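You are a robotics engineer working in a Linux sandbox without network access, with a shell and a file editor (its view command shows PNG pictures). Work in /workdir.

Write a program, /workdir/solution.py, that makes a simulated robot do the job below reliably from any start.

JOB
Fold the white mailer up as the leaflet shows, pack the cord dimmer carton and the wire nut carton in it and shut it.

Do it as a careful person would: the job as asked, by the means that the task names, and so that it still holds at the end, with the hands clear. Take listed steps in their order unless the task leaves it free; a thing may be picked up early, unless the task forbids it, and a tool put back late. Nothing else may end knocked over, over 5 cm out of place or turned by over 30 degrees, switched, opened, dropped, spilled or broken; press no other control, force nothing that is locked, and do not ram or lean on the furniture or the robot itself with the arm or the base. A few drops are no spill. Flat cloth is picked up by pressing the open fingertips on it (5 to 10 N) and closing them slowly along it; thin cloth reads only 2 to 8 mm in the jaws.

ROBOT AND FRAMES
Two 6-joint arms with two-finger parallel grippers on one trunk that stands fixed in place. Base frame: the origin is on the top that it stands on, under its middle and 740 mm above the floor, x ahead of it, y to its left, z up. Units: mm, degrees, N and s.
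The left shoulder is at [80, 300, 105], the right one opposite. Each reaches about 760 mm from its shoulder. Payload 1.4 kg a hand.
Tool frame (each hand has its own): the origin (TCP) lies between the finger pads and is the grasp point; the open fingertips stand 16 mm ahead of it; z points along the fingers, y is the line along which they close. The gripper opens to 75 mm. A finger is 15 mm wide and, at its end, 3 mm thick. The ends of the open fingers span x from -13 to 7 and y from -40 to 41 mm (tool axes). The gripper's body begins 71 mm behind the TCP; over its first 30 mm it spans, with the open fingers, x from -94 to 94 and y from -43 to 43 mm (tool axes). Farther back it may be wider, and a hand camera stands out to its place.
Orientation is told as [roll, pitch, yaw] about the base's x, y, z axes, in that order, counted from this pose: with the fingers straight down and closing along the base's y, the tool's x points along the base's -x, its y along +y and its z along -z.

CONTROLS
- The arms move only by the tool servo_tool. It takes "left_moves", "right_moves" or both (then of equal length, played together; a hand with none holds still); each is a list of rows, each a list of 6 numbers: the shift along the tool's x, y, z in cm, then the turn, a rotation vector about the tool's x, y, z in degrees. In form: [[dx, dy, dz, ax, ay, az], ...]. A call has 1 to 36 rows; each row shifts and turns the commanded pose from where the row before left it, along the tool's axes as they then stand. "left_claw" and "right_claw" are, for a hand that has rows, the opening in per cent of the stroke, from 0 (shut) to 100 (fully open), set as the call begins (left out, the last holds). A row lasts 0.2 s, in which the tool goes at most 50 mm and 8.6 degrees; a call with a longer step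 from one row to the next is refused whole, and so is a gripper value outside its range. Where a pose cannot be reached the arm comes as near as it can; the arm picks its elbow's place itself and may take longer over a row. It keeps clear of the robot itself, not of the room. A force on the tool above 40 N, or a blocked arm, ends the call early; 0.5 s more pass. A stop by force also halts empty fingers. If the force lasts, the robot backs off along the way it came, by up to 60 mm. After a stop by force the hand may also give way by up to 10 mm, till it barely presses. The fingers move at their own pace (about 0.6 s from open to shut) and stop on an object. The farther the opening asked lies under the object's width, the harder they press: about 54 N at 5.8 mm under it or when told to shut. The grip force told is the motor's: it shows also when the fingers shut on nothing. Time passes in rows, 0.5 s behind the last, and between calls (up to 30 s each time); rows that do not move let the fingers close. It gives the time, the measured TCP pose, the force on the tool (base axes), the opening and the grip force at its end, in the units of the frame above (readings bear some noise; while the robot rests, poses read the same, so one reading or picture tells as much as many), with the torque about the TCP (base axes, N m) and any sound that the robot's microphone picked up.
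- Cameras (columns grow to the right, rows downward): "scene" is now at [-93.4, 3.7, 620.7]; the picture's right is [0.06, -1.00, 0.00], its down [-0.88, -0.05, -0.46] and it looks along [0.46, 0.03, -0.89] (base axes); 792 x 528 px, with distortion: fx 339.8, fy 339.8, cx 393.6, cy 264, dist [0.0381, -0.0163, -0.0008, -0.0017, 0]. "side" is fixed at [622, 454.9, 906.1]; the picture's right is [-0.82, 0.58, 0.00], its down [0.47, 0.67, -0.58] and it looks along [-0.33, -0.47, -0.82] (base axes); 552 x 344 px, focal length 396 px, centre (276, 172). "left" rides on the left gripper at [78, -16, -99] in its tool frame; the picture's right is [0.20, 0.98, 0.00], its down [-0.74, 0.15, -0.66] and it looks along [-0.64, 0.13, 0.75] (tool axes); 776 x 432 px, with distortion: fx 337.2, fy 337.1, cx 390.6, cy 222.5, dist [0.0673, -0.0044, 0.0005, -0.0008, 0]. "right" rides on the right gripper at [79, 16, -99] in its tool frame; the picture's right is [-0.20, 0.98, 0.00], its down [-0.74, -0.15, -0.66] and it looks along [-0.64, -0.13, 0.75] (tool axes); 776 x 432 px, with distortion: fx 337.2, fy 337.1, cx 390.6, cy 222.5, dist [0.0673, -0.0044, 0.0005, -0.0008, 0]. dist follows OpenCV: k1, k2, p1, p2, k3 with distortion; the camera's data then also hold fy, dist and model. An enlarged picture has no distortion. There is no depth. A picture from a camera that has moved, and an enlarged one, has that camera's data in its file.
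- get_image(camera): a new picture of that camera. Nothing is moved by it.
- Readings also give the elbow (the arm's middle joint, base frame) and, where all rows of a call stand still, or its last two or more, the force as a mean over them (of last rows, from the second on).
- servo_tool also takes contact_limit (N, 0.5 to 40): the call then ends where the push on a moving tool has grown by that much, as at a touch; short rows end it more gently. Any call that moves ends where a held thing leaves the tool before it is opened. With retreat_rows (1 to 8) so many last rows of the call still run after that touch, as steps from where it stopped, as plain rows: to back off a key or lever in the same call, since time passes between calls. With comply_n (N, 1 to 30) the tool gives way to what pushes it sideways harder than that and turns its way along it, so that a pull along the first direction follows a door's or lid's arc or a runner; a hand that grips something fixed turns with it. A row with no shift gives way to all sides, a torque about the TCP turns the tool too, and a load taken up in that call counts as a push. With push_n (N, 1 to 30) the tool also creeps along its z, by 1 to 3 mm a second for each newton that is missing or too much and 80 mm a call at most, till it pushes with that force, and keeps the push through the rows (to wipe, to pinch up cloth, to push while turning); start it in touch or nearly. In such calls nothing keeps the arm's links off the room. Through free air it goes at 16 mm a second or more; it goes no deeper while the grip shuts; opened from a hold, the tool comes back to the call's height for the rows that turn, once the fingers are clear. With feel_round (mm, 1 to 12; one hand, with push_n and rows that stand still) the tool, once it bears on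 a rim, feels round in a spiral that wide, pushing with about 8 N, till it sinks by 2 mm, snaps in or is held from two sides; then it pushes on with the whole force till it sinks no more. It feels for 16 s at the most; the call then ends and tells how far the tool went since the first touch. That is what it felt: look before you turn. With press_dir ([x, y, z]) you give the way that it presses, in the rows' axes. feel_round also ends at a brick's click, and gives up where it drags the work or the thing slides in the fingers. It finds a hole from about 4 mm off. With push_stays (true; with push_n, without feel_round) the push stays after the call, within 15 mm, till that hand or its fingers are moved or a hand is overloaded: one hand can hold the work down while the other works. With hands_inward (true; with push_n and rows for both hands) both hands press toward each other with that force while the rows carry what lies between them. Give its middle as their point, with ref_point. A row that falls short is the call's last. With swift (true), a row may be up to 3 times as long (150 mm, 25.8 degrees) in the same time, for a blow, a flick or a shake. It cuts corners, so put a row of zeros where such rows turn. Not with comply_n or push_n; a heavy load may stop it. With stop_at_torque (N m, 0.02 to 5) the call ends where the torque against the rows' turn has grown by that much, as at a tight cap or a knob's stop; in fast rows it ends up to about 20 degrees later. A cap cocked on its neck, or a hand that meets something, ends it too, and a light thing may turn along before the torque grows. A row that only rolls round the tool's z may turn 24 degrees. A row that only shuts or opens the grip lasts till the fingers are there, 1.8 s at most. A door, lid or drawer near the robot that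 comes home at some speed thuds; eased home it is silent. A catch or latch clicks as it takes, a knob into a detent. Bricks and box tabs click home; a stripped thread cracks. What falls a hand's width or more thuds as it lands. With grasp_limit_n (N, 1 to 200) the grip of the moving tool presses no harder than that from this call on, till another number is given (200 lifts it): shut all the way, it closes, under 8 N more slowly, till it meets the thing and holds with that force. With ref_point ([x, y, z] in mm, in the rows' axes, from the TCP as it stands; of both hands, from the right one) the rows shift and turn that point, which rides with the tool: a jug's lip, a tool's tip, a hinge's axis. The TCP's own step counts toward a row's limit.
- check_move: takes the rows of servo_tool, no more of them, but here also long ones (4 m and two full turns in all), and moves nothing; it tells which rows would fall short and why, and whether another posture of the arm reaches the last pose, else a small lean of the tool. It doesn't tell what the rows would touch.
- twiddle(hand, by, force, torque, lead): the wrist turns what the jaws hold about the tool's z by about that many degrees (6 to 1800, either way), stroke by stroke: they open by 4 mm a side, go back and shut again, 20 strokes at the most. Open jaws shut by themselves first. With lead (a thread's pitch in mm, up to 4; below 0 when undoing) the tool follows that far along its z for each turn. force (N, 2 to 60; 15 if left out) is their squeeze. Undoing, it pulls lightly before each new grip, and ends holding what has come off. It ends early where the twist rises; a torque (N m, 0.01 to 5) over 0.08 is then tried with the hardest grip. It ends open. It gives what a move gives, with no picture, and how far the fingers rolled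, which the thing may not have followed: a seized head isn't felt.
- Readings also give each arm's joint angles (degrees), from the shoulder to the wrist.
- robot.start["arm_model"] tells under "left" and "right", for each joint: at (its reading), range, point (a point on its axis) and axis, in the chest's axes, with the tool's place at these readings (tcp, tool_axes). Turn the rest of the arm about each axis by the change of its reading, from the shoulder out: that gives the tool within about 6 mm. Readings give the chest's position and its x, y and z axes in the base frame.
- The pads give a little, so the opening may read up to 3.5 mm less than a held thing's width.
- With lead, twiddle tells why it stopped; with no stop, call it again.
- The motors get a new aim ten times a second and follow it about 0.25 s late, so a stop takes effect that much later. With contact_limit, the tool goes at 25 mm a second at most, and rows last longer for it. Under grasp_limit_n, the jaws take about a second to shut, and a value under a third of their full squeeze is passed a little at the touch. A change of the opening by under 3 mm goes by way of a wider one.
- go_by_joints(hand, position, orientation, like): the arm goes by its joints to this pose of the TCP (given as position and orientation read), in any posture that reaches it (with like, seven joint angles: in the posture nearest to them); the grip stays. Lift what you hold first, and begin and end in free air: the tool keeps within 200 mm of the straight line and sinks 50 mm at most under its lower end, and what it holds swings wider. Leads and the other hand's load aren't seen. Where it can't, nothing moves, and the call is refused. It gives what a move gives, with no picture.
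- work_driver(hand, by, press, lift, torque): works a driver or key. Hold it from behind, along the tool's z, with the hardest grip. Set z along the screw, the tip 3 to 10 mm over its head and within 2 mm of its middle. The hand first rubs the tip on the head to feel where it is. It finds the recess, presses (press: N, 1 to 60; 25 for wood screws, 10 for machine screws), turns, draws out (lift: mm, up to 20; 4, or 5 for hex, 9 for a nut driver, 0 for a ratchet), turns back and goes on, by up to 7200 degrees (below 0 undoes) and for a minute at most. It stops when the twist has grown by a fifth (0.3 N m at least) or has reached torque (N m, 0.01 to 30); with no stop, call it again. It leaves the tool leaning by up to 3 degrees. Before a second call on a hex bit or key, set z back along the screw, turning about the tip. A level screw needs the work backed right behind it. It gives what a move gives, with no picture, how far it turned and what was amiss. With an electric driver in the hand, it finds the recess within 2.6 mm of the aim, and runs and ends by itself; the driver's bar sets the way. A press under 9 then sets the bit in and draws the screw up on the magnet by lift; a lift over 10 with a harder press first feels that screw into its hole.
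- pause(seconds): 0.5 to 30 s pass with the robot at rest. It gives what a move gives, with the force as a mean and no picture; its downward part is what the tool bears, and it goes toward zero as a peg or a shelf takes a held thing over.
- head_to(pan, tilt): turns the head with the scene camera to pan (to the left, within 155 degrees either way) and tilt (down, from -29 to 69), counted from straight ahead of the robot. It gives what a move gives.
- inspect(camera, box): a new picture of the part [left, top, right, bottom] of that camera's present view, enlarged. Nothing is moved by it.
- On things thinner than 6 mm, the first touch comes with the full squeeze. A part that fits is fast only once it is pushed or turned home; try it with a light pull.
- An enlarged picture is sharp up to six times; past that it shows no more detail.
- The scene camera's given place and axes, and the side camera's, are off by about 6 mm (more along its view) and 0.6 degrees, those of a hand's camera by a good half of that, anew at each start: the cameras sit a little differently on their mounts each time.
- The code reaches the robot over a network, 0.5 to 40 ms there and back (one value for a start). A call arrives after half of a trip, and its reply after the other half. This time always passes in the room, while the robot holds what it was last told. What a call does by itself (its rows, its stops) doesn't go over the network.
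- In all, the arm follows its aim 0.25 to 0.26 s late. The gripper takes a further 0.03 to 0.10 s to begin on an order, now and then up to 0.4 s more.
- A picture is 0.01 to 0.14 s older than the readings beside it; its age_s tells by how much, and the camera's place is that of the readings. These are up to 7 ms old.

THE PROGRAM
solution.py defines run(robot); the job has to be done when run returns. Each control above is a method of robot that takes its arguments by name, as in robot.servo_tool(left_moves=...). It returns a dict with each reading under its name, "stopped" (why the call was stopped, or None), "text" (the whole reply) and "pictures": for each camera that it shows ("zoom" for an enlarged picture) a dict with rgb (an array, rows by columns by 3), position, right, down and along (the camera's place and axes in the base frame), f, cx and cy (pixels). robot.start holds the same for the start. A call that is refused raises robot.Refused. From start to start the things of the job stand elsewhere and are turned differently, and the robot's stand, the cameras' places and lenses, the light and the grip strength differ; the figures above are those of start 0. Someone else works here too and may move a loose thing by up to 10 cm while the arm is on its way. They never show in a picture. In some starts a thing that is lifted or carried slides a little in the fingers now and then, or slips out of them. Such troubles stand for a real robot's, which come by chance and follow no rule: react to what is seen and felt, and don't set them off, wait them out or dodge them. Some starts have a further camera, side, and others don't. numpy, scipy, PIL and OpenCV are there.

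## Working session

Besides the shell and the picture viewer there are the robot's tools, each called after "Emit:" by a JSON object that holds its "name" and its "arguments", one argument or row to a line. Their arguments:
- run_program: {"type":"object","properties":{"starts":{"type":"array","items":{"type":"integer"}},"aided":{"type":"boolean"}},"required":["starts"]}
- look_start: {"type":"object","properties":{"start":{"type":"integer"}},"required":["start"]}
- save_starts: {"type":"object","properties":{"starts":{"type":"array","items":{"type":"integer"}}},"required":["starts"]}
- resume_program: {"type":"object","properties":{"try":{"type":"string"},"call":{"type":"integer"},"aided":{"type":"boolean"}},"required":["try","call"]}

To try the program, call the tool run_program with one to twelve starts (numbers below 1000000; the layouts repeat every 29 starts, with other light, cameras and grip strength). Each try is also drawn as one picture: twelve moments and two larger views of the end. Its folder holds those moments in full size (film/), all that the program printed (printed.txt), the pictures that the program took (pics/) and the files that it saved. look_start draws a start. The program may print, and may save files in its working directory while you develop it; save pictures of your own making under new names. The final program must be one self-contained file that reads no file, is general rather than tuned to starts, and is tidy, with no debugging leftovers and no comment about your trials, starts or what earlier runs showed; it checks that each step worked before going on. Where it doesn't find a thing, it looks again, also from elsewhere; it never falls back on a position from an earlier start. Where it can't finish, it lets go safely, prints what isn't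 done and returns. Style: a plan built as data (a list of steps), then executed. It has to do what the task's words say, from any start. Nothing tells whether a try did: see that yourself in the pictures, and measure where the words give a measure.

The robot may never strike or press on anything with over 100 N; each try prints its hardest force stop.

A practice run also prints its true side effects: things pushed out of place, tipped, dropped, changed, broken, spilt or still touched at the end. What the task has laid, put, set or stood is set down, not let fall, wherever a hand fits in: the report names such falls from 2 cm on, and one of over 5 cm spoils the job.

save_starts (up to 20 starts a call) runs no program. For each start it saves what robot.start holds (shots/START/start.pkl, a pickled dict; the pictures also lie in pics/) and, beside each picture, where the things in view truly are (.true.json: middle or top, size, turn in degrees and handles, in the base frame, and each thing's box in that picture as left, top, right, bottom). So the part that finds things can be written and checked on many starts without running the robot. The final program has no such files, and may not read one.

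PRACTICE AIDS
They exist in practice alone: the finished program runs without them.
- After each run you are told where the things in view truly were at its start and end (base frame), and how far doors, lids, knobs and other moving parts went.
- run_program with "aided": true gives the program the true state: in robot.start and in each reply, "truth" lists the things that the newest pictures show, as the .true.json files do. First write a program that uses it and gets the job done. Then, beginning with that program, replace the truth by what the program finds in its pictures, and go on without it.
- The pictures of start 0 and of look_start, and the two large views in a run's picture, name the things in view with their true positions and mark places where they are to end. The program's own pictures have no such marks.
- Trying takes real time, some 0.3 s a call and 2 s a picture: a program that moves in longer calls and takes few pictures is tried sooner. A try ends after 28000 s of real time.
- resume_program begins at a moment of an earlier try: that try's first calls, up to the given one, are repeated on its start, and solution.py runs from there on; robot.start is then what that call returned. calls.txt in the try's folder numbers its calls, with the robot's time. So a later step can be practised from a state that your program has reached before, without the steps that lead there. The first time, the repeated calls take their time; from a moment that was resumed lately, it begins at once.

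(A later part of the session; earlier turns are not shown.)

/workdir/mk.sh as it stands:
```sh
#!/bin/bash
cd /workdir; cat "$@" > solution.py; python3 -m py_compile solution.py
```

Emit:
{"name": "resume_program", "arguments": {
  "try": "098_start293",
  "call": 83
}}

```text
start 293: the program ran to its end; ended at 122 s after 19 calls; force stops 0; side effects: pm nuts is still touched; picture: runs/103_start293/film.png
truly, at the start (base frame, mm): white mailer middle [398.0, -248.0, 2.0], turned -4.0 degrees; cord dimmer carton middle [732.0, -126.0, 9.0], turned -37.0 degrees; white mailer inside top [398.0, -244.0, 3.0], turned -4.0 degrees; wire nut carton middle [155.0, -43.0, 9.0], turned 110.0 degrees; white mailer front wall middle [393.0, -330.0, 2.0], turned to 0.0 degrees (shut 90.0, open 0.0); mailer leaflet middle [431.0, 191.0, 133.0], turned 13.0 degrees; white mailer right front ear middle [500.0, -336.0, 2.0], turned to -0.0 degrees (shut 90.0, open 0.0); white mailer left front ear middle [286.0, -322.0, 2.0], turned to -0.0 degrees (shut 90.0, open 0.0); white mailer right outer wall middle [518.0, -255.0, 2.0], turned to -0.0 degrees (shut 90.0, open 0.0); white mailer back wall middle [404.0, -165.0, 2.0], turned to -0.0 degrees (shut 90.0, open 0.0); white mailer left outer wall middle [278.0, -240.0, 2.0], turned to -0.0 degrees (shut 90.0, open 0.0); white mailer right wall top middle [553.0, -258.0, 2.0], turned to -0.0 degrees (shut 90.0, open 0.0); white mailer left wall top middle [244.0, -238.0, 2.0], turned to -0.0 degrees (shut 90.0, open 0.0); white mailer right back ear middle [511.0, -173.0, 2.0], turned to 0.0 degrees (shut 90.0, open 0.0); white mailer left back ear middle [296.0, -159.0, 2.0], turned to 0.0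 degrees (shut 90.0, open 0.0); white mailer right inner wall middle [587.0, -260.0, 2.0], turned to -0.0 degrees (shut 90.0, open 0.0)
truly, at the end (base frame, mm): white mailer middle [398.0, -248.0, 2.0], turned -4.0 degrees; cord dimmer carton middle [732.0, -126.0, 9.0], turned -37.0 degrees; white mailer inside top [398.0, -244.0, 3.0], turned -4.0 degrees; wire nut carton middle [118.0, -117.0, 9.0], turned 104.0 degrees; white mailer left inner wall middle [210.0, -235.0, 2.0], turned to -0.0 degrees (shut 90.0, open 0.0); white mailer left wall top middle [244.0, -238.0, 2.0], turned to -0.0 degrees (shut 90.0, open 0.0); white mailer left back ear middle [296.0, -159.0, 2.0], turned to 0.0 degrees (shut 90.0, open 0.0); white mailer left lid wing middle [309.0, -77.0, 2.0], turned to 0.0 degrees (shut 90.0, open 0.0); white mailer left front ear middle [286.0, -322.0, 2.0], turned to -0.0 degrees (shut 90.0, open 0.0); white mailer left outer wall middle [278.0, -240.0, 2.0], turned to -0.0 degrees (shut 90.0, open 0.0); white mailer front wall middle [393.0, -330.0, 2.0], turned to 0.0 degrees (shut 90.0, open 0.0); white mailer back wall middle [404.0, -165.0, 2.0], turned to -0.0 degrees (shut 90.0, open 0.0); white mailer lid middle [409.0, -84.0, 2.0], turned to -0.0 degrees (shut 90.0, open 0.0); white mailer tuck flap middle [414.0, -6.0, 2.0], turned to -0.0 degrees (shut 90.0, open 0.0); white mailer right front ear middle [500.0, -336.0, 2.0], turned to -0.0 degrees (shut 90.0, open 0.0); white mailer right outer wall middle [518.0, -255.0, 2.0], turned to -0.0 degrees (shut 90.0, open 0.0)
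truly, parts that move: white mailer front wall turns from 90 (shut) to 0 (open) degrees: 0 at the start, 0 to 0 on the way, 0 at the end; white mailer right front ear turns from 90 (shut) to 0 (open) degrees: -0 at the start, -0 to -0 on the way, -0 at the end; white mailer left front ear turns from 90 (shut) to 0 (open) degrees: -0 at the start, -0 to -0 on the way, -0 at the end; white mailer right outer wall turns from 90 (shut) to 0 (open) degrees: -0 at the start, -0 to -0 on the way, -0 at the end; white mailer back wall turns from 90 (shut) to 0 (open) degrees: -0 at the start, -0 to -0 on the way, -0 at the end; white mailer left outer wall turns from 90 (shut) to 0 (open) degrees: -0 at the start, -0 to -0 on the way, -0 at the end; white mailer right wall top turns from 90 (shut) to 0 (open) degrees: -0 at the start, -0 to -0 on the way, -0 at the end; white mailer left wall top turns from 90 (shut) to 0 (open) degrees: -0 at the start, -0 to -0 on the way, -0 at the end
before (20, 120, 150) room -29 left hand would fall short: row 4, 5, 6, 7, 8 (row 4: the arm would meet the robot's body; short by 9.0 mm and 2.0 degrees; anothe
before (190, 290, 120) room 12 left hand would fall short: row 2, 3, 4, 5, 13, 14 (row 2: the arm would meet the other arm; short by 14.0 mm and 0.0 degrees; ano
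before (210, 290, 75) room 13 left hand would fall short: row 2, 3, 4, 15 (row 2: the arm would meet the other arm; short by 8.0 mm and 0.0 degrees; another pos
before (210, 290, 75) room 13 left hand would fall short: row 2, 3, 4, 5, 6, 7, 8, 9, 10, 11, 12, 13, 14, 15, 16, 17, 18, 19, 20 (row 2: the arm would meet the 
before (240, 300, 0) room 13 left hand would fall short: row 2, 3, 4, 5, 6, 7, 8, 9, 10, 11, 12, 13, 14, 15, 16 (row 2: the arm would meet the other arm; short
before (240, 300, 30) room 13 left hand would fall short: row 2, 3, 4, 5, 6, 7, 8, 9, 10, 11, 12, 13, 14, 15, 16 (row 2: the arm would meet the other arm; short
before (250, 310, 165) room 13 left hand would fall short: row 2, 3, 4, 5, 6, 7, 8, 9, 10, 11, 12, 13 (row 2: the arm would meet the other arm; short by 21.0 mm 
before (300, 300, 0) room 13 left hand would fall short: row 2, 3, 4, 5, 6, 7, 8, 9, 10, 11, 12, 13, 14, 15 (row 2: the arm would meet the other arm; short by 
before (350, 310, 135) room 13 left hand would fall short: row 2, 3, 4, 5, 6, 7, 8, 9, 10, 11, 12 (row 2: the arm would meet the other arm; short by 25.0 mm and 
after (20, 120, 150) room -29 left hand would fall short: row 4, 5, 6, 7, 8 (row 4: the arm would meet the robot's body; short by 9.0 mm and 2.0 degrees; anothe
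after (190, 290, 120) room 12 every row is in reach
after (210, 290, 75) room 13 every row is in reach
after (210, 290, 75) room 13 every row is in reach
after (240, 300, 0) room 13 every row is in reach
after (240, 300, 30) room 13 every row is in reach
after (250, 310, 165) room 13 every row is in reach
after (300, 300, 0) room 13 every row is in reach
after (350, 310, 135) room 13 every row is in reach
```

```bash
cd /workdir && cp bak/solution_098.py solution.py; for d in $(ls -dt runs/* | head -1); do echo $d; cat $d/printed.txt; done
```

```text
runs/103_start293
before (20, 120, 150) room -29 left hand would fall short: row 4, 5, 6, 7, 8 (row 4: the arm would meet the robot's body; short by 9.0 mm and 2.0 degrees; anothe
before (190, 290, 120) room 12 left hand would fall short: row 2, 3, 4, 5, 13, 14 (row 2: the arm would meet the other arm; short by 14.0 mm and 0.0 degrees; ano
before (210, 290, 75) room 13 left hand would fall short: row 2, 3, 4, 15 (row 2: the arm would meet the other arm; short by 8.0 mm and 0.0 degrees; another pos
before (210, 290, 75) room 13 left hand would fall short: row 2, 3, 4, 5, 6, 7, 8, 9, 10, 11, 12, 13, 14, 15, 16, 17, 18, 19, 20 (row 2: the arm would meet the 
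before (240, 300, 0) room 13 left hand would fall short: row 2, 3, 4, 5, 6, 7, 8, 9, 10, 11, 12, 13, 14, 15, 16 (row 2: the arm would meet the other arm; short
before (240, 300, 30) room 13 left hand would fall short: row 2, 3, 4, 5, 6, 7, 8, 9, 10, 11, 12, 13, 14, 15, 16 (row 2: the arm would meet the other arm; short
before (250, 310, 165) room 13 left hand would fall short: row 2, 3, 4, 5, 6, 7, 8, 9, 10, 11, 12, 13 (row 2: the arm would meet the other arm; short by 21.0 mm 
before (300, 300, 0) room 13 left hand would fall short: row 2, 3, 4, 5, 6, 7, 8, 9, 10, 11, 12, 13, 14, 15 (row 2: the arm would meet the other arm; short by 
before (350, 310, 135) room 13 left hand would fall short: row 2, 3, 4, 5, 6, 7, 8, 9, 10, 11, 12 (row 2: the arm would meet the other arm; short by 25.0 mm and 
after (20, 120, 150) room -29 left hand would fall short: row 4, 5, 6, 7, 8 (row 4: the arm would meet the robot's body; short by 9.0 mm and 2.0 degrees; anothe
after (190, 290, 120) room 12 every row is in reach
after (210, 290, 75) room 13 every row is in reach
after (210, 290, 75) room 13 every row is in reach
after (240, 300, 0) room 13 every row is in reach
after (240, 300, 30) room 13 every row is in reach
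after (250, 310, 165) room 13 every row is in reach
after (300, 300, 0) room 13 every row is in reach
after (350, 310, 135) room 13 every row is in reach
```

```bash
cd /workdir && ./mk.sh src/*.py && cp solution.py bak/solution_104.py && cp -r src bak/src_104 && diff bak/solution_098.py solution.py; (timeout 100 python3 dev/dry2.py 21 24 2>&1 | tail -20) & (timeout 100 python3 dev/dry2.py 2 4 2>&1 | tail -20) & wait
```

```text
209a210,214
>     def read_room(self, T):
>         """The room at T as the robot finds it, which goes by its readings."""
>         plain = Arm(self.hand)
>         return plain.room(plain.true(self.reading(T)))
> 
405a411,415
> def lifts(T, aside, up):
>     """T, raised and shifted to each side in turn."""
>     return [pose(aside * toward(azimuth) + up * Z) @ T for azimuth in range(0, 360, 30)]
> 
> 
851a862,869
>     def edge_away(self, hand):
>         """Takes a hand that stands close by the robot's own body to where it has more room."""
>         arm, T = self.arm[hand], self.goal(hand)
>         if arm.read_room(T) < 8:
>             ways = sorted(lifts(T, 25, 30), key=arm.read_room, reverse=True)
>             with suppress(Trouble):
>                 self.go(hand, next((way for way in ways if self.can_follow(hand, line(T, way, 10))), T), mm=10)
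> 
858a877
>                 self.edge_away(hand)
868a888
>                     ways += sorted(lifts(T, 15, 50), key=self.arm[hand].read_room, reverse=True)
1150c1170,1171
<     way = carrying_way(job, hand, (spot @ K @ grip for spot in spots for K in (np.eye(4), HALF_TURN)), 16)
---
>     goals = [spot @ K @ grip for spot in spots for K in (np.eye(4), HALF_TURN)]
>     way = carrying_way(job, hand, sorted(goals, key=lambda T: job.arm[hand].read_room(T) < 5), 16)
1187a1209,1210
>             if SIDE[hand] * place[1, 3] < 0:
>                 job.park(45)
  make room by the wire nut carton                13 s  (cpu 9.7)
   margin 1.4 room 1 left 7 19 [ 29.  28.  71.  87.  55. -59.] raise_walls 96
   margin 1.1 room 1 left 13 14 [ 28.  32.  64.  87.  57. -62.] raise_walls 101
   margin 1.9 room 2 left 8 9 [ 23.  40.  62.  86.  53. -64.] slide_box 116
   margin 1.9 room 2 left 0 3 [ 23.  40.  62.  86.  53. -64.] slide_box 119
   margin 2.4 room 2 left 23 24 [  42.  -17.  130.   46.   80. -116.] slide_box 116
   margin 2.4 room 2 left 0 3 [  42.  -17.  130.   46.   80. -116.] slide_box 119
   edge 382.5
   put cord [283.  -1.] 90
layout 4 [190. 166.] 11 [array([276., 486.]), array([ 237., -121.])]
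   put wire [ 200. -311.] 90
  make room by the wire nut carton                12 s  (cpu 9.9)
   margin 1.4 room 1 left 7 19 [ 29.  28.  71.  87.  55. -59.] raise_walls 96
   margin 1.1 room 1 left 13 14 [ 28.  32.  64.  87.  57. -62.] raise_walls 101
   margin 1.9 room 2 left 8 9 [ 23.  40.  62.  86.  53. -64.] slide_box 116
   margin 1.9 room 2 left 0 3 [ 23.  40.  62.  86.  53. -64.] slide_box 119
   margin 2.4 room 2 left 23 24 [  42.  -17.  130.   46.   80. -116.] slide_box 116
   margin 2.4 room 2 left 0 3 [  42.  -17.  130.   46.   80. -116.] slide_box 119
   edge 367.5
   put cord [283.  -1.] 90
  make room by the wire nut carton                10 s  (cpu 12.3)
   margin 1.4 room 1 left 7 19 [ 29.  28.  71.  87.  55. -59.] raise_walls 96
   margin 1.1 room 1 left 13 14 [ 28.  32.  64.  87.  57. -62.] raise_walls 101
   margin 1.9 room 2 left 8 9 [ 23.  40.  62.  86.  53. -64.] slide_box 116
   margin 1.9 room 2 left 0 3 [ 23.  40.  62.  86.  53. -64.] slide_box 119
   margin 2.4 room 2 left 23 24 [  42.  -17.  130.   46.   80. -116.] slide_box 116
   margin 2.4 room 2 left 0 3 [  42.  -17.  130.   46.   80. -116.] slide_box 119
   edge 392.5
   put cord [283.  -1.] 90
layout 24 [316.  48.] -23 [array([223., 492.]), array([ 204., -222.])]
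   put wire [ 201. -319.] -135
  make room by the wire nut carton                11 s  (cpu 11.4)
   margin 1.4 room 1 left 7 19 [ 29.  28.  71.  87.  55. -59.] raise_walls 96
   margin 1.1 room 1 left 13 14 [ 28.  32.  64.  87.  57. -62.] raise_walls 101
   margin 1.9 room 2 left 8 9 [ 23.  40.  62.  86.  53. -64.] slide_box 116
   margin 1.9 room 2 left 0 3 [ 23.  40.  62.  86.  53. -64.] slide_box 119
   margin 2.4 room 2 left 23 24 [  42.  -17.  130.   46.   80. -116.] slide_box 116
   margin 2.4 room 2 left 0 3 [  42.  -17.  130.   46.   80. -116.] slide_box 119
   edge 442.5
   put cord [283.  -1.] 90
```

Emit:
{"name": "run_program", "arguments": {
  "starts": [293,351,282,256,257,258,259,260,261,262,263,265]
}}

```text
start 293: the program ran to its end; ended at 960 s after 554 calls; force stops 0; side effects: none; picture: runs/104_start293/film.png
truly, at the start (base frame, mm): white mailer middle [398.0, -248.0, 2.0], turned -4.0 degrees; cord dimmer carton middle [732.0, -126.0, 9.0], turned -37.0 degrees; white mailer inside top [398.0, -244.0, 3.0], turned -4.0 degrees; wire nut carton middle [155.0, -43.0, 9.0], turned 110.0 degrees; white mailer front wall middle [393.0, -330.0, 2.0], turned to 0.0 degrees (shut 90.0, open 0.0); mailer leaflet middle [431.0, 191.0, 133.0], turned 13.0 degrees; white mailer right front ear middle [500.0, -336.0, 2.0], turned to -0.0 degrees (shut 90.0, open 0.0); white mailer left front ear middle [286.0, -322.0, 2.0], turned to -0.0 degrees (shut 90.0, open 0.0); white mailer right outer wall middle [518.0, -255.0, 2.0], turned to -0.0 degrees (shut 90.0, open 0.0); white mailer back wall middle [404.0, -165.0, 2.0], turned to -0.0 degrees (shut 90.0, open 0.0); white mailer left outer wall middle [278.0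, -240.0, 2.0], turned to -0.0 degrees (shut 90.0, open 0.0); white mailer right wall top middle [553.0, -258.0, 2.0], turned to -0.0 degrees (shut 90.0, open 0.0); white mailer left wall top middle [244.0, -238.0, 2.0], turned to -0.0 degrees (shut 90.0, open 0.0); white mailer right back ear middle [511.0, -173.0, 2.0], turned to 0.0 degrees (shut 90.0, open 0.0); white mailer left back ear middle [296.0, -159.0, 2.0], turned to 0.0 degrees (shut 90.0, open 0.0); white mailer right inner wall middle [587.0, -260.0, 2.0], turned to -0.0 degrees (shut 90.0, open 0.0)
truly, at the end (base frame, mm): white mailer middle [284.0, -82.0, 2.0], turned -91.0 degrees; cord dimmer carton middle [281.0, -78.0, 12.0], turned 90.0 degrees; white mailer inside top [288.0, -82.0, 3.0], turned -91.0 degrees; wire nut carton middle [280.0, -84.0, 30.0], turned 90.0 degrees; white mailer right wall top middle [283.0, -167.0, 64.0], turned to 94.3 degrees (shut 90.0, open 0.0); white mailer right outer wall middle [283.0, -171.0, 33.0], turned to 89.6 degrees (shut 90.0, open 0.0); white mailer right front ear middle [253.0, -167.0, 33.0], turned to 89.4 degrees (shut 90.0, open 0.0); white mailer right lid wing middle [285.0, -159.0, 39.0], turned to 90.3 degrees (shut 90.0, open 0.0); white mailer right inner wall middle [283.0, -164.0, 33.0], turned to 85.0 degrees (shut 90.0, open 0.0); white mailer right back ear middle [312.0, -168.0, 31.0], turned to 89.5 degrees (shut 90.0, open 0.0); white mailer lid middle [285.0, -82.0, 62.0], turned to 91.4 degrees (shut 90.0, open 0.0); white mailer tuck flap middle [235.0, -82.0, 32.0], turned to 88.2 degrees (shut 90.0, open 0.0); white mailer front wall middle [231.0, -82.0, 33.0], turned to 87.1 degrees (shut 90.0, open 0.0); white mailer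 back wall middle [335.0, -83.0, 33.0], turned to 91.2 degrees (shut 90.0, open 0.0); mailer leaflet middle [422.0, 197.0, 133.0], turned 15.0 degrees; white mailer left wall top middle [285.0, 3.0, 64.0], turned to 93.0 degrees (shut 90.0, open 0.0)
truly, parts that move: white mailer front wall turns from 90 (shut) to 0 (open) degrees: 0 at the start, -24 to 154.8 on the way, 87.1 at the end; white mailer right front ear turns from 90 (shut) to 0 (open) degrees: -0 at the start, -52 to 149.1 on the way, 89.4 at the end; white mailer left front ear turns from 90 (shut) to 0 (open) degrees: -0 at the start, -52 to 148.7 on the way, 89.4 at the end; white mailer right outer wall turns from 90 (shut) to 0 (open) degrees: -0 at the start, -3 to 90.4 on the way, 89.6 at the end; white mailer back wall turns from 90 (shut) to 0 (open) degrees: -0 at the start, -0.3 to 137.7 on the way, 91.2 at the end; white mailer left outer wall turns from 90 (shut) to 0 (open) degrees: -0 at the start, -1.2 to 90.4 on the way, 89.6 at the end; white mailer right wall top turns from 90 (shut) to 0 (open) degrees: -0 at the start, -0.7 to 99.4 on the way, 94.3 at the end; white mailer left wall top turns from 90 (shut) to 0 (open) degrees: -0 at the start, -0.8 to 98.3 on the way, 93 at the end
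draw the blank between the hands: the blank does not follow the fingers; trying again
The mailer is folded, packed and shut.

start 351: the program ran to its end; ended at 918 s after 529 calls; force stops 0; side effects: none; picture: runs/104_start351/film.png
truly, at the start (base frame, mm): white mailer middle [398.0, -248.0, 2.0], turned -4.0 degrees; cord dimmer carton middle [732.0, -126.0, 9.0], turned -37.0 degrees; white mailer inside top [398.0, -244.0, 3.0], turned -4.0 degrees; wire nut carton middle [155.0, -43.0, 9.0], turned 110.0 degrees; white mailer front wall middle [393.0, -330.0, 2.0], turned to 0.0 degrees (shut 90.0, open 0.0); mailer leaflet middle [431.0, 191.0, 133.0], turned 13.0 degrees; white mailer right front ear middle [500.0, -336.0, 2.0], turned to -0.0 degrees (shut 90.0, open 0.0); white mailer left front ear middle [286.0, -322.0, 2.0], turned to -0.0 degrees (shut 90.0, open 0.0); white mailer right outer wall middle [518.0, -255.0, 2.0], turned to -0.0 degrees (shut 90.0, open 0.0); white mailer back wall middle [404.0, -165.0, 2.0], turned to -0.0 degrees (shut 90.0, open 0.0); white mailer left outer wall middle [278.0, -240.0, 2.0], turned to -0.0 degrees (shut 90.0, open 0.0); white mailer right wall top middle [553.0, -258.0, 2.0], turned to -0.0 degrees (shut 90.0, open 0.0); white mailer left wall top middle [244.0, -238.0, 2.0], turned to -0.0 degrees (shut 90.0, open 0.0); white mailer right back ear middle [511.0, -173.0, 2.0], turned to 0.0 degrees (shut 90.0, open 0.0); white mailer left back ear middle [296.0, -159.0, 2.0], turned to 0.0 degrees (shut 90.0, open 0.0); white mailer right inner wall middle [587.0, -260.0, 2.0], turned to -0.0 degrees (shut 90.0, open 0.0)
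truly, at the end (base frame, mm): white mailer middle [295.0, -84.0, 2.0], turned -88.0 degrees; cord dimmer carton middle [292.0, -84.0, 12.0], turned -87.0 degrees; white mailer inside top [299.0, -83.0, 3.0], turned -88.0 degrees; wire nut carton middle [291.0, -87.0, 30.0], turned 92.0 degrees; white mailer right wall top middle [297.0, -169.0, 64.0], turned to 91.2 degrees (shut 90.0, open 0.0); white mailer right front ear middle [268.0, -169.0, 32.0], turned to 89.4 degrees (shut 90.0, open 0.0); white mailer right outer wall middle [297.0, -172.0, 33.0], turned to 89.6 degrees (shut 90.0, open 0.0); white mailer right lid wing middle [298.0, -160.0, 39.0], turned to 90.2 degrees (shut 90.0, open 0.0); white mailer right inner wall middle [297.0, -165.0, 34.0], turned to 88.1 degrees (shut 90.0, open 0.0); white mailer right back ear middle [325.0, -168.0, 31.0], turned to 89.5 degrees (shut 90.0, open 0.0); white mailer lid middle [295.0, -84.0, 62.0], turned to 91.4 degrees (shut 90.0, open 0.0); white mailer front wall middle [243.0, -85.0, 33.0], turned to 89.1 degrees (shut 90.0, open 0.0); white mailer tuck flap middle [246.0, -85.0, 32.0], turned to 88.2 degrees (shut 90.0, open 0.0); white mailer back wall middle [345.0, -82.0, 33.0], turned to 91.2 degrees (shut 90.0, open 0.0); mailer leaflet middle [423.0, 192.0, 133.0], turned 15.0 degrees; white mailer left wall top middle [292.0, 2.0, 64.0], turned to 93.8 degrees (shut 90.0, open 0.0)
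truly, parts that move: white mailer front wall turns from 90 (shut) to 0 (open) degrees: 0 at the start, -25.7 to 156.5 on the way, 89.1 at the end; white mailer right front ear turns from 90 (shut) to 0 (open) degrees: -0 at the start, -57.7 to 149.1 on the way, 89.4 at the end; white mailer left front ear turns from 90 (shut) to 0 (open) degrees: -0 at the start, -57.7 to 148.8 on the way, 89.4 at the end; white mailer right outer wall turns from 90 (shut) to 0 (open) degrees: -0 at the start, -5 to 90.4 on the way, 89.6 at the end; white mailer back wall turns from 90 (shut) to 0 (open) degrees: -0 at the start, -0.1 to 138.8 on the way, 91.2 at the end; white mailer left outer wall turns from 90 (shut) to 0 (open) degrees: -0 at the start, -2 to 90.4 on the way, 89.6 at the end; white mailer right wall top turns from 90 (shut) to 0 (open) degrees: -0 at the start, -0.6 to 99.2 on the way, 91.2 at the end; white mailer left wall top turns from 90 (shut) to 0 (open) degrees: -0 at the start, -0.6 to 99.1 on the way, 93.8 at the end
The mailer is folded, packed and shut.

start 282: the program ran to its end; ended at 750 s after 417 calls; force stops 0; side effects: none; picture: runs/104_start282/film.png
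truly, at the start (base frame, mm): white mailer middle [253.0, 135.0, 2.0], turned 60.0 degrees; cord dimmer carton middle [122.0, 525.0, 9.0], turned -145.0 degrees; white mailer inside top [250.0, 137.0, 3.0], turned 60.0 degrees; wire nut carton middle [161.0, -159.0, 9.0], turned 114.0 degrees; white mailer right inner wall middle [347.0, 299.0, 2.0], turned to -0.0 degrees (shut 90.0, open 0.0); white mailer right wall top middle [330.0, 269.0, 2.0], turned to -0.0 degrees (shut 90.0, open 0.0); white mailer right outer wall middle [313.0, 239.0, 2.0], turned to -0.0 degrees (shut 90.0, open 0.0); white mailer right front ear middle [378.0, 188.0, 2.0], turned to -0.0 degrees (shut 90.0, open 0.0); white mailer right back ear middle [236.0, 269.0, 2.0], turned to 0.0 degrees (shut 90.0, open 0.0); white mailer front wall middle [325.0, 94.0, 2.0], turned to 0.0 degrees (shut 90.0, open 0.0); white mailer right lid wing middle [161.0, 303.0, 2.0], turned to 0.0 degrees (shut 90.0, open 0.0); white mailer back wall middle [181.0, 176.0, 2.0], turned to -0.0 degrees (shut 90.0, open 0.0); white mailer lid middle [111.0, 217.0, 2.0], turned to -0.0 degrees (shut 90.0, open 0.0); white mailer left front ear middle [271.0, 1.0, 2.0], turned to -0.0 degrees (shut 90.0, open 0.0); white mailer left outer wall middle [194.0, 31.0, 2.0], turned to -0.0 degrees (shut 90.0, open 0.0); white mailer left back ear middle [129.0, 82.0, 2.0], turned to 0.0 degrees (shut 90.0, open 0.0)
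truly, at the end (base frame, mm): white mailer middle [286.0, 0.0, 2.0], turned -90.0 degrees; cord dimmer carton middle [283.0, -2.0, 12.0], turned 89.0 degrees; white mailer inside top [290.0, 0.0, 3.0], turned -90.0 degrees; white mailer right wall top middle [285.0, -85.0, 64.0], turned to 94.3 degrees (shut 90.0, open 0.0); white mailer left wall top middle [286.0, 85.0, 64.0], turned to 91.4 degrees (shut 90.0, open 0.0); white mailer right outer wall middle [285.0, -89.0, 33.0], turned to 89.6 degrees (shut 90.0, open 0.0); white mailer right front ear middle [254.0, -85.0, 33.0], turned to 89.4 degrees (shut 90.0, open 0.0); white mailer left outer wall middle [286.0, 88.0, 33.0], turned to 89.6 degrees (shut 90.0, open 0.0); white mailer right inner wall middle [285.0, -82.0, 33.0], turned to 85.0 degrees (shut 90.0, open 0.0); white mailer left front ear middle [255.0, 85.0, 33.0], turned to 89.4 degrees (shut 90.0, open 0.0); white mailer right lid wing middle [287.0, -77.0, 39.0], turned to 91.0 degrees (shut 90.0, open 0.0); white mailer right back ear middle [313.0, -86.0, 31.0], turned to 89.5 degrees (shut 90.0, open 0.0); white mailer left inner wall middle [286.0, 81.0, 34.0], turned to 87.9 degrees (shut 90.0, open 0.0); white mailer left lid wing middle [288.0, 77.0, 39.0], turned to 90.4 degrees (shut 90.0, open 0.0); white mailer left back ear middle [314.0, 85.0, 31.0], turned to 89.5 degrees (shut 90.0, open 0.0); white mailer lid middle [286.0, 0.0, 62.0], turned to 91.4 degrees (shut 90.0, open 0.0)
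truly, parts that move: white mailer right inner wall turns from 90 (shut) to 0 (open) degrees: -0 at the start, -0.2 to 112 on the way, 85 at the end; white mailer right wall top turns from 90 (shut) to 0 (open) degrees: -0 at the start, -0.7 to 98.5 on the way, 94.3 at the end; white mailer right outer wall turns from 90 (shut) to 0 (open) degrees: -0 at the start, -4.3 to 90.4 on the way, 89.6 at the end; white mailer right front ear turns from 90 (shut) to 0 (open) degrees: -0 at the start, -42.2 to 148.9 on the way, 89.4 at the end; white mailer right back ear turns from 90 (shut) to 0 (open) degrees: 0 at the start, 0 to 150.5 on the way, 89.5 at the end; white mailer front wall turns from 90 (shut) to 0 (open) degrees: 0 at the start, -23.8 to 152.1 on the way, 86.5 at the end; white mailer right lid wing turns from 90 (shut) to 0 (open) degrees: 0 at the start, 0 to 172 on the way, 91 at the end; white mailer back wall turns from 90 (shut) to 0 (open) degrees: -0 at the start, -0 to 138.3 on the way, 91.2 at the end
The mailer is folded, packed and shut.

start 256: the program ran to its end; ended at 740 s after 410 calls; force stops 0; side effects: none; picture: runs/104_start256/film.png
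truly, at the start (base frame, mm): white mailer middle [316.0, 48.0, 2.0], turned 67.0 degrees; cord dimmer carton middle [223.0, 492.0, 9.0], turned -128.0 degrees; white mailer inside top [313.0, 50.0, 3.0], turned 67.0 degrees; wire nut carton middle [204.0, -222.0, 9.0], turned 119.0 degrees; yellow t-shirt middle [50.0, 678.0, 35.0], its own corners (two of the hem, then the upper outer ends) [[77.0, 636.0, 1.0], [40.0, 676.0, 1.0], [77.0, 791.0, 1.0], [86.0, 708.0, 1.0]], the middle of its top edge [71.0, 710.0, 58.0], 16% lying open; white mailer left front ear middle [349.0, -83.0, 2.0], turned to -0.0 degrees (shut 90.0, open 0.0); white mailer left inner wall middle [241.0, -125.0, 2.0], turned to -0.0 degrees (shut 90.0, open 0.0); white mailer left wall top middle [255.0, -94.0, 2.0], turned to -0.0 degrees (shut 90.0, open 0.0); white mailer left outer wall middle [269.0, -62.0, 2.0], turned to -0.0 degrees (shut 90.0, open 0.0); white mailer right lid wing middle [205.0, 205.0, 2.0], turned to 0.0 degrees (shut 90.0, open 0.0); white mailer front wall middle [392.0, 16.0, 2.0], turned to 0.0 degrees (shut 90.0, open 0.0); white mailer left back ear middle [199.0, -18.0, 2.0], turned to 0.0 degrees (shut 90.0, open 0.0); white mailer right back ear middle [284.0, 179.0, 2.0], turned to 0.0 degrees (shut 90.0, open 0.0); white mailer right inner wall middle [391.0, 222.0, 2.0], turned to -0.0 degrees (shut 90.0, open 0.0); white mailer right wall top middle [378.0, 191.0, 2.0], turned to -0.0 degrees (shut 90.0, open 0.0); white mailer tuck flap middle [94.0, 144.0, 2.0], turned to -0.0 degrees (shut 90.0, open 0.0)
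truly, at the end (base frame, mm): white mailer middle [298.0, 8.0, 2.0], turned -92.0 degrees; cord dimmer carton middle [298.0, 7.0, 12.0], turned 88.0 degrees; white mailer inside top [302.0, 8.0, 3.0], turned -92.0 degrees; wire nut carton middle [292.0, 6.0, 30.0], turned 88.0 degrees; white mailer left wall top middle [300.0, 93.0, 65.0], turned to 90.3 degrees (shut 90.0, open 0.0); white mailer right wall top middle [295.0, -77.0, 64.0], turned to 94.9 degrees (shut 90.0, open 0.0); white mailer left outer wall middle [300.0, 96.0, 33.0], turned to 89.6 degrees (shut 90.0, open 0.0); white mailer left front ear middle [270.0, 94.0, 33.0], turned to 89.4 degrees (shut 90.0, open 0.0); white mailer left inner wall middle [300.0, 89.0, 34.0], turned to 89.1 degrees (shut 90.0, open 0.0); white mailer right outer wall middle [295.0, -81.0, 33.0], turned to 89.6 degrees (shut 90.0, open 0.0); white mailer left lid wing middle [301.0, 85.0, 39.0], turned to 90.3 degrees (shut 90.0, open 0.0); white mailer right front ear middle [265.0, -76.0, 33.0], turned to 89.4 degrees (shut 90.0, open 0.0); white mailer left back ear middle [329.0, 92.0, 31.0], turned to 89.5 degrees (shut 90.0, open 0.0); white mailer right inner wall middle [295.0, -74.0, 33.0], turned to 84.7 degrees (shut 90.0, open 0.0); white mailer right lid wing middle [297.0, -69.0, 39.0], turned to 91.0 degrees (shut 90.0, open 0.0); white mailer right back ear middle [323.0, -78.0, 31.0], turned to 89.5 degrees (shut 90.0, open 0.0)
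truly, parts that move: white mailer left front ear turns from 90 (shut) to 0 (open) degrees: -0 at the start, -45.3 to 148.7 on the way, 89.4 at the end; white mailer left inner wall turns from 90 (shut) to 0 (open) degrees: -0 at the start, -0.1 to 112.5 on the way, 89.1 at the end; white mailer left wall top turns from 90 (shut) to 0 (open) degrees: -0 at the start, -0.7 to 97.9 on the way, 90.3 at the end; white mailer left outer wall turns from 90 (shut) to 0 (open) degrees: -0 at the start, -1.7 to 90.4 on the way, 89.6 at the end; white mailer right lid wing turns from 90 (shut) to 0 (open) degrees: 0 at the start, -1.2 to 172 on the way, 91 at the end; white mailer front wall turns from 90 (shut) to 0 (open) degrees: 0 at the start, -23.2 to 152.9 on the way, 87.3 at the end; white mailer left back ear turns from 90 (shut) to 0 (open) degrees: 0 at the start, 0 to 149.1 on the way, 89.5 at the end; white mailer right back ear turns from 90 (shut) to 0 (open) degrees: 0 at the start, 0 to 151.5 on the way, 89.5 at the end
pack the cord dimmer carton: stopped in row 9 (left hand): the held thing left the tool; the commanded pose is now the measured one; trying again
The mailer is folded, packed and shut.

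start 257: the program ran to its end; ended at 743 s after 400 calls; force stops 0; side effects: none; picture: runs/104_start257/film.png
truly, at the start (base frame, mm): white mailer middle [176.0, 101.0, 2.0], turned 68.0 degrees; cord dimmer carton middle [262.0, 555.0, 9.0], turned -66.0 degrees; white mailer inside top [172.0, 103.0, 3.0], turned 68.0 degrees; wire nut carton middle [188.0, -155.0, 9.0], turned -165.0 degrees; white mailer right inner wall middle [247.0, 276.0, 2.0], turned to -0.0 degrees (shut 90.0, open 0.0); white mailer right front ear middle [292.0, 170.0, 2.0], turned to -0.0 degrees (shut 90.0, open 0.0); white mailer right wall top middle [234.0, 245.0, 2.0], turned to -0.0 degrees (shut 90.0, open 0.0); white mailer right outer wall middle [221.0, 212.0, 2.0], turned to -0.0 degrees (shut 90.0, open 0.0); white mailer right back ear middle [141.0, 231.0, 2.0], turned to 0.0 degrees (shut 90.0, open 0.0); white mailer front wall middle [252.0, 70.0, 2.0], turned to 0.0 degrees (shut 90.0, open 0.0); white mailer left front ear middle [211.0, -29.0, 2.0], turned to -0.0 degrees (shut 90.0, open 0.0); white mailer right lid wing middle [61.0, 256.0, 2.0], turned to 0.0 degrees (shut 90.0, open 0.0); white mailer back wall middle [99.0, 133.0, 2.0], turned to -0.0 degrees (shut 90.0, open 0.0); white mailer left inner wall middle [105.0, -74.0, 2.0], turned to -0.0 degrees (shut 90.0, open 0.0); white mailer left wall top middle [117.0, -42.0, 2.0], turned to -0.0 degrees (shut 90.0, open 0.0); white mailer left outer wall middle [131.0, -10.0, 2.0], turned to -0.0 degrees (shut 90.0, open 0.0)
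truly, at the end (base frame, mm): white mailer middle [290.0, 2.0, 2.0], turned -92.0 degrees; cord dimmer carton middle [286.0, 3.0, 12.0], turned 88.0 degrees; white mailer inside top [294.0, 2.0, 3.0], turned -92.0 degrees; wire nut carton middle [284.0, 1.0, 30.0], turned 87.0 degrees; white mailer left wall top middle [292.0, 87.0, 64.0], turned to 92.1 degrees (shut 90.0, open 0.0); white mailer right wall top middle [287.0, -83.0, 64.0], turned to 94.6 degrees (shut 90.0, open 0.0); white mailer left outer wall middle [293.0, 91.0, 33.0], turned to 89.6 degrees (shut 90.0, open 0.0); white mailer left front ear middle [262.0, 88.0, 33.0], turned to 89.4 degrees (shut 90.0, open 0.0); white mailer right outer wall middle [287.0, -86.0, 33.0], turned to 89.6 degrees (shut 90.0, open 0.0); white mailer left inner wall middle [292.0, 84.0, 34.0], turned to 87.3 degrees (shut 90.0, open 0.0); white mailer left lid wing middle [294.0, 79.0, 39.0], turned to 90.8 degrees (shut 90.0, open 0.0); white mailer right front ear middle [256.0, -82.0, 33.0], turned to 89.4 degrees (shut 90.0, open 0.0); white mailer left back ear middle [321.0, 86.0, 31.0], turned to 89.5 degrees (shut 90.0, open 0.0); white mailer right inner wall middle [287.0, -79.0, 33.0], turned to 84.8 degrees (shut 90.0, open 0.0); white mailer right lid wing middle [288.0, -75.0, 39.0], turned to 90.3 degrees (shut 90.0, open 0.0); white mailer right back ear middle [315.0, -84.0, 31.0], turned to 89.5 degrees (shut 90.0, open 0.0)
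truly, parts that move: white mailer right inner wall turns from 90 (shut) to 0 (open) degrees: -0 at the start, -0 to 110.2 on the way, 84.8 at the end; white mailer right front ear turns from 90 (shut) to 0 (open) degrees: -0 at the start, -38.6 to 149.3 on the way, 89.4 at the end; white mailer right wall top turns from 90 (shut) to 0 (open) degrees: -0 at the start, -0.9 to 99 on the way, 94.6 at the end; white mailer right outer wall turns from 90 (shut) to 0 (open) degrees: -0 at the start, -3.9 to 90.4 on the way, 89.6 at the end; white mailer right back ear turns from 90 (shut) to 0 (open) degrees: 0 at the start, 0 to 150 on the way, 89.5 at the end; white mailer front wall turns from 90 (shut) to 0 (open) degrees: 0 at the start, -23.5 to 151.2 on the way, 86.8 at the end; white mailer left front ear turns from 90 (shut) to 0 (open) degrees: -0 at the start, -38.6 to 148.4 on the way, 89.4 at the end; white mailer right lid wing turns from 90 (shut) to 0 (open) degrees: 0 at the start, -1.2 to 172 on the way, 90.3 at the end
The mailer is folded, packed and shut.

start 258: the program ran to its end; ended at 761 s after 428 calls; force stops 0; side effects: none; picture: runs/104_start258/film.png
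truly, at the start (base frame, mm): white mailer middle [217.0, 127.0, 2.0], turned 105.0 degrees; cord dimmer carton middle [159.0, 532.0, 9.0], turned 47.0 degrees; white mailer inside top [213.0, 126.0, 3.0], turned 105.0 degrees; wire nut carton middle [200.0, -116.0, 9.0], turned 110.0 degrees; white mailer right front ear middle [267.0, 252.0, 2.0], turned to -0.0 degrees (shut 90.0, open 0.0); white mailer front wall middle [296.0, 149.0, 2.0], turned to 0.0 degrees (shut 90.0, open 0.0); white mailer right outer wall middle [185.0, 243.0, 2.0], turned to -0.0 degrees (shut 90.0, open 0.0); white mailer right wall top middle [175.0, 276.0, 2.0], turned to -0.0 degrees (shut 90.0, open 0.0); white mailer right inner wall middle [166.0, 309.0, 2.0], turned to -0.0 degrees (shut 90.0, open 0.0); white mailer left front ear middle [324.0, 45.0, 2.0], turned to -0.0 degrees (shut 90.0, open 0.0); white mailer left inner wall middle [267.0, -55.0, 2.0], turned to -0.0 degrees (shut 90.0, open 0.0); white mailer right back ear middle [110.0, 209.0, 2.0], turned to 0.0 degrees (shut 90.0, open 0.0); white mailer left wall top middle [258.0, -22.0, 2.0], turned to -0.0 degrees (shut 90.0, open 0.0); white mailer left outer wall middle [249.0, 11.0, 2.0], turned to -0.0 degrees (shut 90.0, open 0.0); white mailer back wall middle [137.0, 105.0, 2.0], turned to -0.0 degrees (shut 90.0, open 0.0); white mailer left back ear middle [167.0, 2.0, 2.0], turned to 0.0 degrees (shut 90.0, open 0.0)
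truly, at the end (base frame, mm): white mailer middle [272.0, -2.0, 2.0], turned -90.0 degrees; cord dimmer carton middle [269.0, -1.0, 12.0], turned -90.0 degrees; white mailer inside top [276.0, -2.0, 3.0], turned -90.0 degrees; wire nut carton middle [269.0, -3.0, 30.0], turned 90.0 degrees; white mailer right wall top middle [271.0, -87.0, 64.0], turned to 94.1 degrees (shut 90.0, open 0.0); white mailer left wall top middle [272.0, 83.0, 65.0], turned to 90.4 degrees (shut 90.0, open 0.0); white mailer right outer wall middle [271.0, -91.0, 33.0], turned to 89.6 degrees (shut 90.0, open 0.0); white mailer left outer wall middle [272.0, 86.0, 33.0], turned to 89.6 degrees (shut 90.0, open 0.0); white mailer right front ear middle [241.0, -87.0, 33.0], turned to 89.4 degrees (shut 90.0, open 0.0); white mailer right inner wall middle [271.0, -84.0, 33.0], turned to 85.2 degrees (shut 90.0, open 0.0); white mailer right back ear middle [300.0, -87.0, 31.0], turned to 89.5 degrees (shut 90.0, open 0.0); white mailer left front ear middle [241.0, 83.0, 33.0], turned to 89.4 degrees (shut 90.0, open 0.0); white mailer right lid wing middle [273.0, -79.0, 39.0], turned to 90.7 degrees (shut 90.0, open 0.0); white mailer left inner wall middle [272.0, 79.0, 34.0], turned to 88.9 degrees (shut 90.0, open 0.0); white mailer left back ear middle [300.0, 83.0, 31.0], turned to 89.5 degrees (shut 90.0, open 0.0); white mailer left lid wing middle [273.0, 75.0, 39.0], turned to 90.5 degrees (shut 90.0, open 0.0)
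truly, parts that move: white mailer right front ear turns from 90 (shut) to 0 (open) degrees: -0 at the start, -42.1 to 148.7 on the way, 89.4 at the end; white mailer front wall turns from 90 (shut) to 0 (open) degrees: 0 at the start, -22.7 to 152.1 on the way, 86.9 at the end; white mailer right outer wall turns from 90 (shut) to 0 (open) degrees: -0 at the start, -2.1 to 90.4 on the way, 89.6 at the end; white mailer right wall top turns from 90 (shut) to 0 (open) degrees: -0 at the start, -0.7 to 98.2 on the way, 94.1 at the end; white mailer right inner wall turns from 90 (shut) to 0 (open) degrees: -0 at the start, -0 to 112.8 on the way, 85.2 at the end; white mailer left front ear turns from 90 (shut) to 0 (open) degrees: -0 at the start, -42.1 to 148.6 on the way, 89.4 at the end; white mailer left inner wall turns from 90 (shut) to 0 (open) degrees: -0 at the start, -0 to 109.9 on the way, 88.9 at the end; white mailer right back ear turns from 90 (shut) to 0 (open) degrees: 0 at the start, -0.2 to 148.9 on the way, 89.5 at the end
pack the wire nut carton: the wire nut carton is not in the fingers; trying again
pack the wire nut carton: a pose is out of the right arm's reach; trying again
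The mailer is folded, packed and shut.

start 259: the program ran to its end; ended at 740 s after 396 calls; force stops 0; side effects: none; picture: runs/104_start259/film.png
truly, at the start (base frame, mm): white mailer middle [267.0, 138.0, 2.0], turned 82.0 degrees; cord dimmer carton middle [170.0, 648.0, 9.0], turned -107.0 degrees; white mailer inside top [263.0, 139.0, 3.0], turned 82.0 degrees; wire nut carton middle [123.0, -71.0, 9.0], turned 157.0 degrees; white mailer right front ear middle [362.0, 234.0, 2.0], turned to -0.0 degrees (shut 90.0, open 0.0); white mailer right inner wall middle [292.0, 326.0, 2.0], turned to -0.0 degrees (shut 90.0, open 0.0); white mailer right wall top middle [287.0, 292.0, 2.0], turned to -0.0 degrees (shut 90.0, open 0.0); white mailer right outer wall middle [283.0, 257.0, 2.0], turned to -0.0 degrees (shut 90.0, open 0.0); white mailer front wall middle [349.0, 128.0, 2.0], turned to 0.0 degrees (shut 90.0, open 0.0); white mailer right back ear middle [200.0, 256.0, 2.0], turned to 0.0 degrees (shut 90.0, open 0.0); white mailer back wall middle [184.0, 149.0, 2.0], turned to -0.0 degrees (shut 90.0, open 0.0); white mailer left front ear middle [334.0, 21.0, 2.0], turned to -0.0 degrees (shut 90.0, open 0.0); white mailer right lid wing middle [117.0, 259.0, 2.0], turned to 0.0 degrees (shut 90.0, open 0.0); white mailer left inner wall middle [242.0, -49.0, 2.0], turned to -0.0 degrees (shut 90.0, open 0.0); white mailer left outer wall middle [251.0, 19.0, 2.0], turned to -0.0 degrees (shut 90.0, open 0.0); white mailer left wall top middle [247.0, -15.0, 2.0], turned to -0.0 degrees (shut 90.0, open 0.0)
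truly, at the end (base frame, mm): white mailer middle [290.0, 2.0, 2.0], turned -90.0 degrees; cord dimmer carton middle [288.0, 2.0, 12.0], turned 90.0 degrees; white mailer inside top [294.0, 2.0, 3.0], turned -90.0 degrees; wire nut carton middle [287.0, 2.0, 30.0], turned -89.0 degrees; white mailer right wall top middle [291.0, -84.0, 64.0], turned to 94.5 degrees (shut 90.0, open 0.0); white mailer left wall top middle [290.0, 87.0, 64.0], turned to 91.9 degrees (shut 90.0, open 0.0); white mailer right outer wall middle [291.0, -87.0, 33.0], turned to 89.6 degrees (shut 90.0, open 0.0); white mailer left outer wall middle [290.0, 90.0, 33.0], turned to 89.6 degrees (shut 90.0, open 0.0); white mailer right front ear middle [260.0, -84.0, 33.0], turned to 89.4 degrees (shut 90.0, open 0.0); white mailer left front ear middle [260.0, 87.0, 33.0], turned to 89.4 degrees (shut 90.0, open 0.0); white mailer right inner wall middle [291.0, -80.0, 33.0], turned to 84.8 degrees (shut 90.0, open 0.0); white mailer left inner wall middle [290.0, 83.0, 34.0], turned to 87.4 degrees (shut 90.0, open 0.0); white mailer right lid wing middle [292.0, -75.0, 39.0], turned to 90.8 degrees (shut 90.0, open 0.0); white mailer left lid wing middle [292.0, 79.0, 39.0], turned to 90.3 degrees (shut 90.0, open 0.0); white mailer right back ear middle [319.0, -83.0, 31.0], turned to 89.5 degrees (shut 90.0, open 0.0); white mailer left back ear middle [319.0, 87.0, 31.0], turned to 89.5 degrees (shut 90.0, open 0.0)
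truly, parts that move: white mailer right front ear turns from 90 (shut) to 0 (open) degrees: -0 at the start, -42.2 to 148.6 on the way, 89.4 at the end; white mailer right inner wall turns from 90 (shut) to 0 (open) degrees: -0 at the start, -0.1 to 109.6 on the way, 84.8 at the end; white mailer right wall top turns from 90 (shut) to 0 (open) degrees: -0 at the start, -0.7 to 98.8 on the way, 94.5 at the end; white mailer right outer wall turns from 90 (shut) to 0 (open) degrees: -0 at the start, -4.4 to 90.4 on the way, 89.6 at the end; white mailer front wall turns from 90 (shut) to 0 (open) degrees: 0 at the start, -25.5 to 152.1 on the way, 87.1 at the end; white mailer right back ear turns from 90 (shut) to 0 (open) degrees: 0 at the start, 0 to 147.9 on the way, 89.5 at the end; white mailer back wall turns from 90 (shut) to 0 (open) degrees: -0 at the start, -0 to 138.4 on the way, 91.2 at the end; white mailer left front ear turns from 90 (shut) to 0 (open) degrees: -0 at the start, -42.2 to 148.6 on the way, 89.4 at the end
The mailer is folded, packed and shut.

start 260: the program ran to its end; ended at 746 s after 422 calls; force stops 0; side effects: none; picture: runs/104_start260/film.png
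truly, at the start (base frame, mm): white mailer middle [248.0, 207.0, 2.0], turned 58.0 degrees; cord dimmer carton middle [266.0, 563.0, 9.0], turned -130.0 degrees; white mailer inside top [244.0, 209.0, 3.0], turned 58.0 degrees; wire nut carton middle [136.0, -90.0, 9.0], turned -134.0 degrees; white mailer right front ear middle [374.0, 256.0, 2.0], turned to -0.0 degrees (shut 90.0, open 0.0); white mailer right wall top middle [329.0, 339.0, 2.0], turned to -0.0 degrees (shut 90.0, open 0.0); white mailer right inner wall middle [347.0, 368.0, 2.0], turned to -0.0 degrees (shut 90.0, open 0.0); white mailer right outer wall middle [311.0, 309.0, 2.0], turned to -0.0 degrees (shut 90.0, open 0.0); white mailer front wall middle [318.0, 164.0, 2.0], turned to 0.0 degrees (shut 90.0, open 0.0); white mailer right back ear middle [235.0, 342.0, 2.0], turned to 0.0 degrees (shut 90.0, open 0.0); white mailer back wall middle [177.0, 251.0, 2.0], turned to -0.0 degrees (shut 90.0, open 0.0); white mailer right lid wing middle [161.0, 379.0, 2.0], turned to 0.0 degrees (shut 90.0, open 0.0); white mailer left front ear middle [260.0, 73.0, 2.0], turned to -0.0 degrees (shut 90.0, open 0.0); white mailer left outer wall middle [184.0, 105.0, 2.0], turned to -0.0 degrees (shut 90.0, open 0.0); white mailer lid middle [108.0, 294.0, 2.0], turned to -0.0 degrees (shut 90.0, open 0.0); white mailer left back ear middle [122.0, 159.0, 2.0], turned to 0.0 degrees (shut 90.0, open 0.0)
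truly, at the end (base frame, mm): white mailer middle [298.0, -6.0, 2.0], turned -92.0 degrees; cord dimmer carton middle [296.0, -5.0, 12.0], turned 89.0 degrees; white mailer inside top [302.0, -6.0, 3.0], turned -92.0 degrees; wire nut carton middle [294.0, -6.0, 30.0], turned -91.0 degrees; white mailer right wall top middle [296.0, -91.0, 64.0], turned to 94.6 degrees (shut 90.0, open 0.0); white mailer left wall top middle [301.0, 79.0, 64.0], turned to 91.9 degrees (shut 90.0, open 0.0); white mailer right outer wall middle [296.0, -95.0, 33.0], turned to 89.6 degrees (shut 90.0, open 0.0); white mailer right front ear middle [266.0, -90.0, 33.0], turned to 89.4 degrees (shut 90.0, open 0.0); white mailer left outer wall middle [301.0, 82.0, 33.0], turned to 89.6 degrees (shut 90.0, open 0.0); white mailer left front ear middle [270.0, 80.0, 33.0], turned to 89.4 degrees (shut 90.0, open 0.0); white mailer right inner wall middle [296.0, -88.0, 33.0], turned to 84.8 degrees (shut 90.0, open 0.0); white mailer right lid wing middle [298.0, -83.0, 39.0], turned to 90.2 degrees (shut 90.0, open 0.0); white mailer right back ear middle [324.0, -92.0, 31.0], turned to 89.5 degrees (shut 90.0, open 0.0); white mailer left inner wall middle [301.0, 75.0, 34.0], turned to 87.5 degrees (shut 90.0, open 0.0); white mailer left lid wing middle [302.0, 71.0, 39.0], turned to 90.2 degrees (shut 90.0, open 0.0); white mailer left back ear middle [329.0, 78.0, 31.0], turned to 89.5 degrees (shut 90.0, open 0.0)
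truly, parts that move: white mailer right front ear turns from 90 (shut) to 0 (open) degrees: -0 at the start, -44.3 to 148.3 on the way, 89.4 at the end; white mailer right wall top turns from 90 (shut) to 0 (open) degrees: -0 at the start, -0.7 to 99 on the way, 94.6 at the end; white mailer right inner wall turns from 90 (shut) to 0 (open) degrees: -0 at the start, -0 to 112.2 on the way, 84.8 at the end; white mailer right outer wall turns from 90 (shut) to 0 (open) degrees: -0 at the start, -3.5 to 90.4 on the way, 89.6 at the end; white mailer front wall turns from 90 (shut) to 0 (open) degrees: 0 at the start, -22.6 to 152.6 on the way, 87.2 at the end; white mailer right back ear turns from 90 (shut) to 0 (open) degrees: 0 at the start, 0 to 151.7 on the way, 89.5 at the end; white mailer back wall turns from 90 (shut) to 0 (open) degrees: -0 at the start, -0 to 137.8 on the way, 91.2 at the end; white mailer right lid wing turns from 90 (shut) to 0 (open) degrees: 0 at the start, -1.6 to 172 on the way, 90.2 at the end
make room by the wire nut carton: stopped in row 1 (right hand): the force on the tool changed by as much as was asked; the commanded pose now lies on the row's line, as far along as the tool got; trying again
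The mailer is folded, packed and shut.

start 261: the program ran to its end; ended at 699 s after 389 calls; force stops 0; side effects: none; picture: runs/104_start261/film.png
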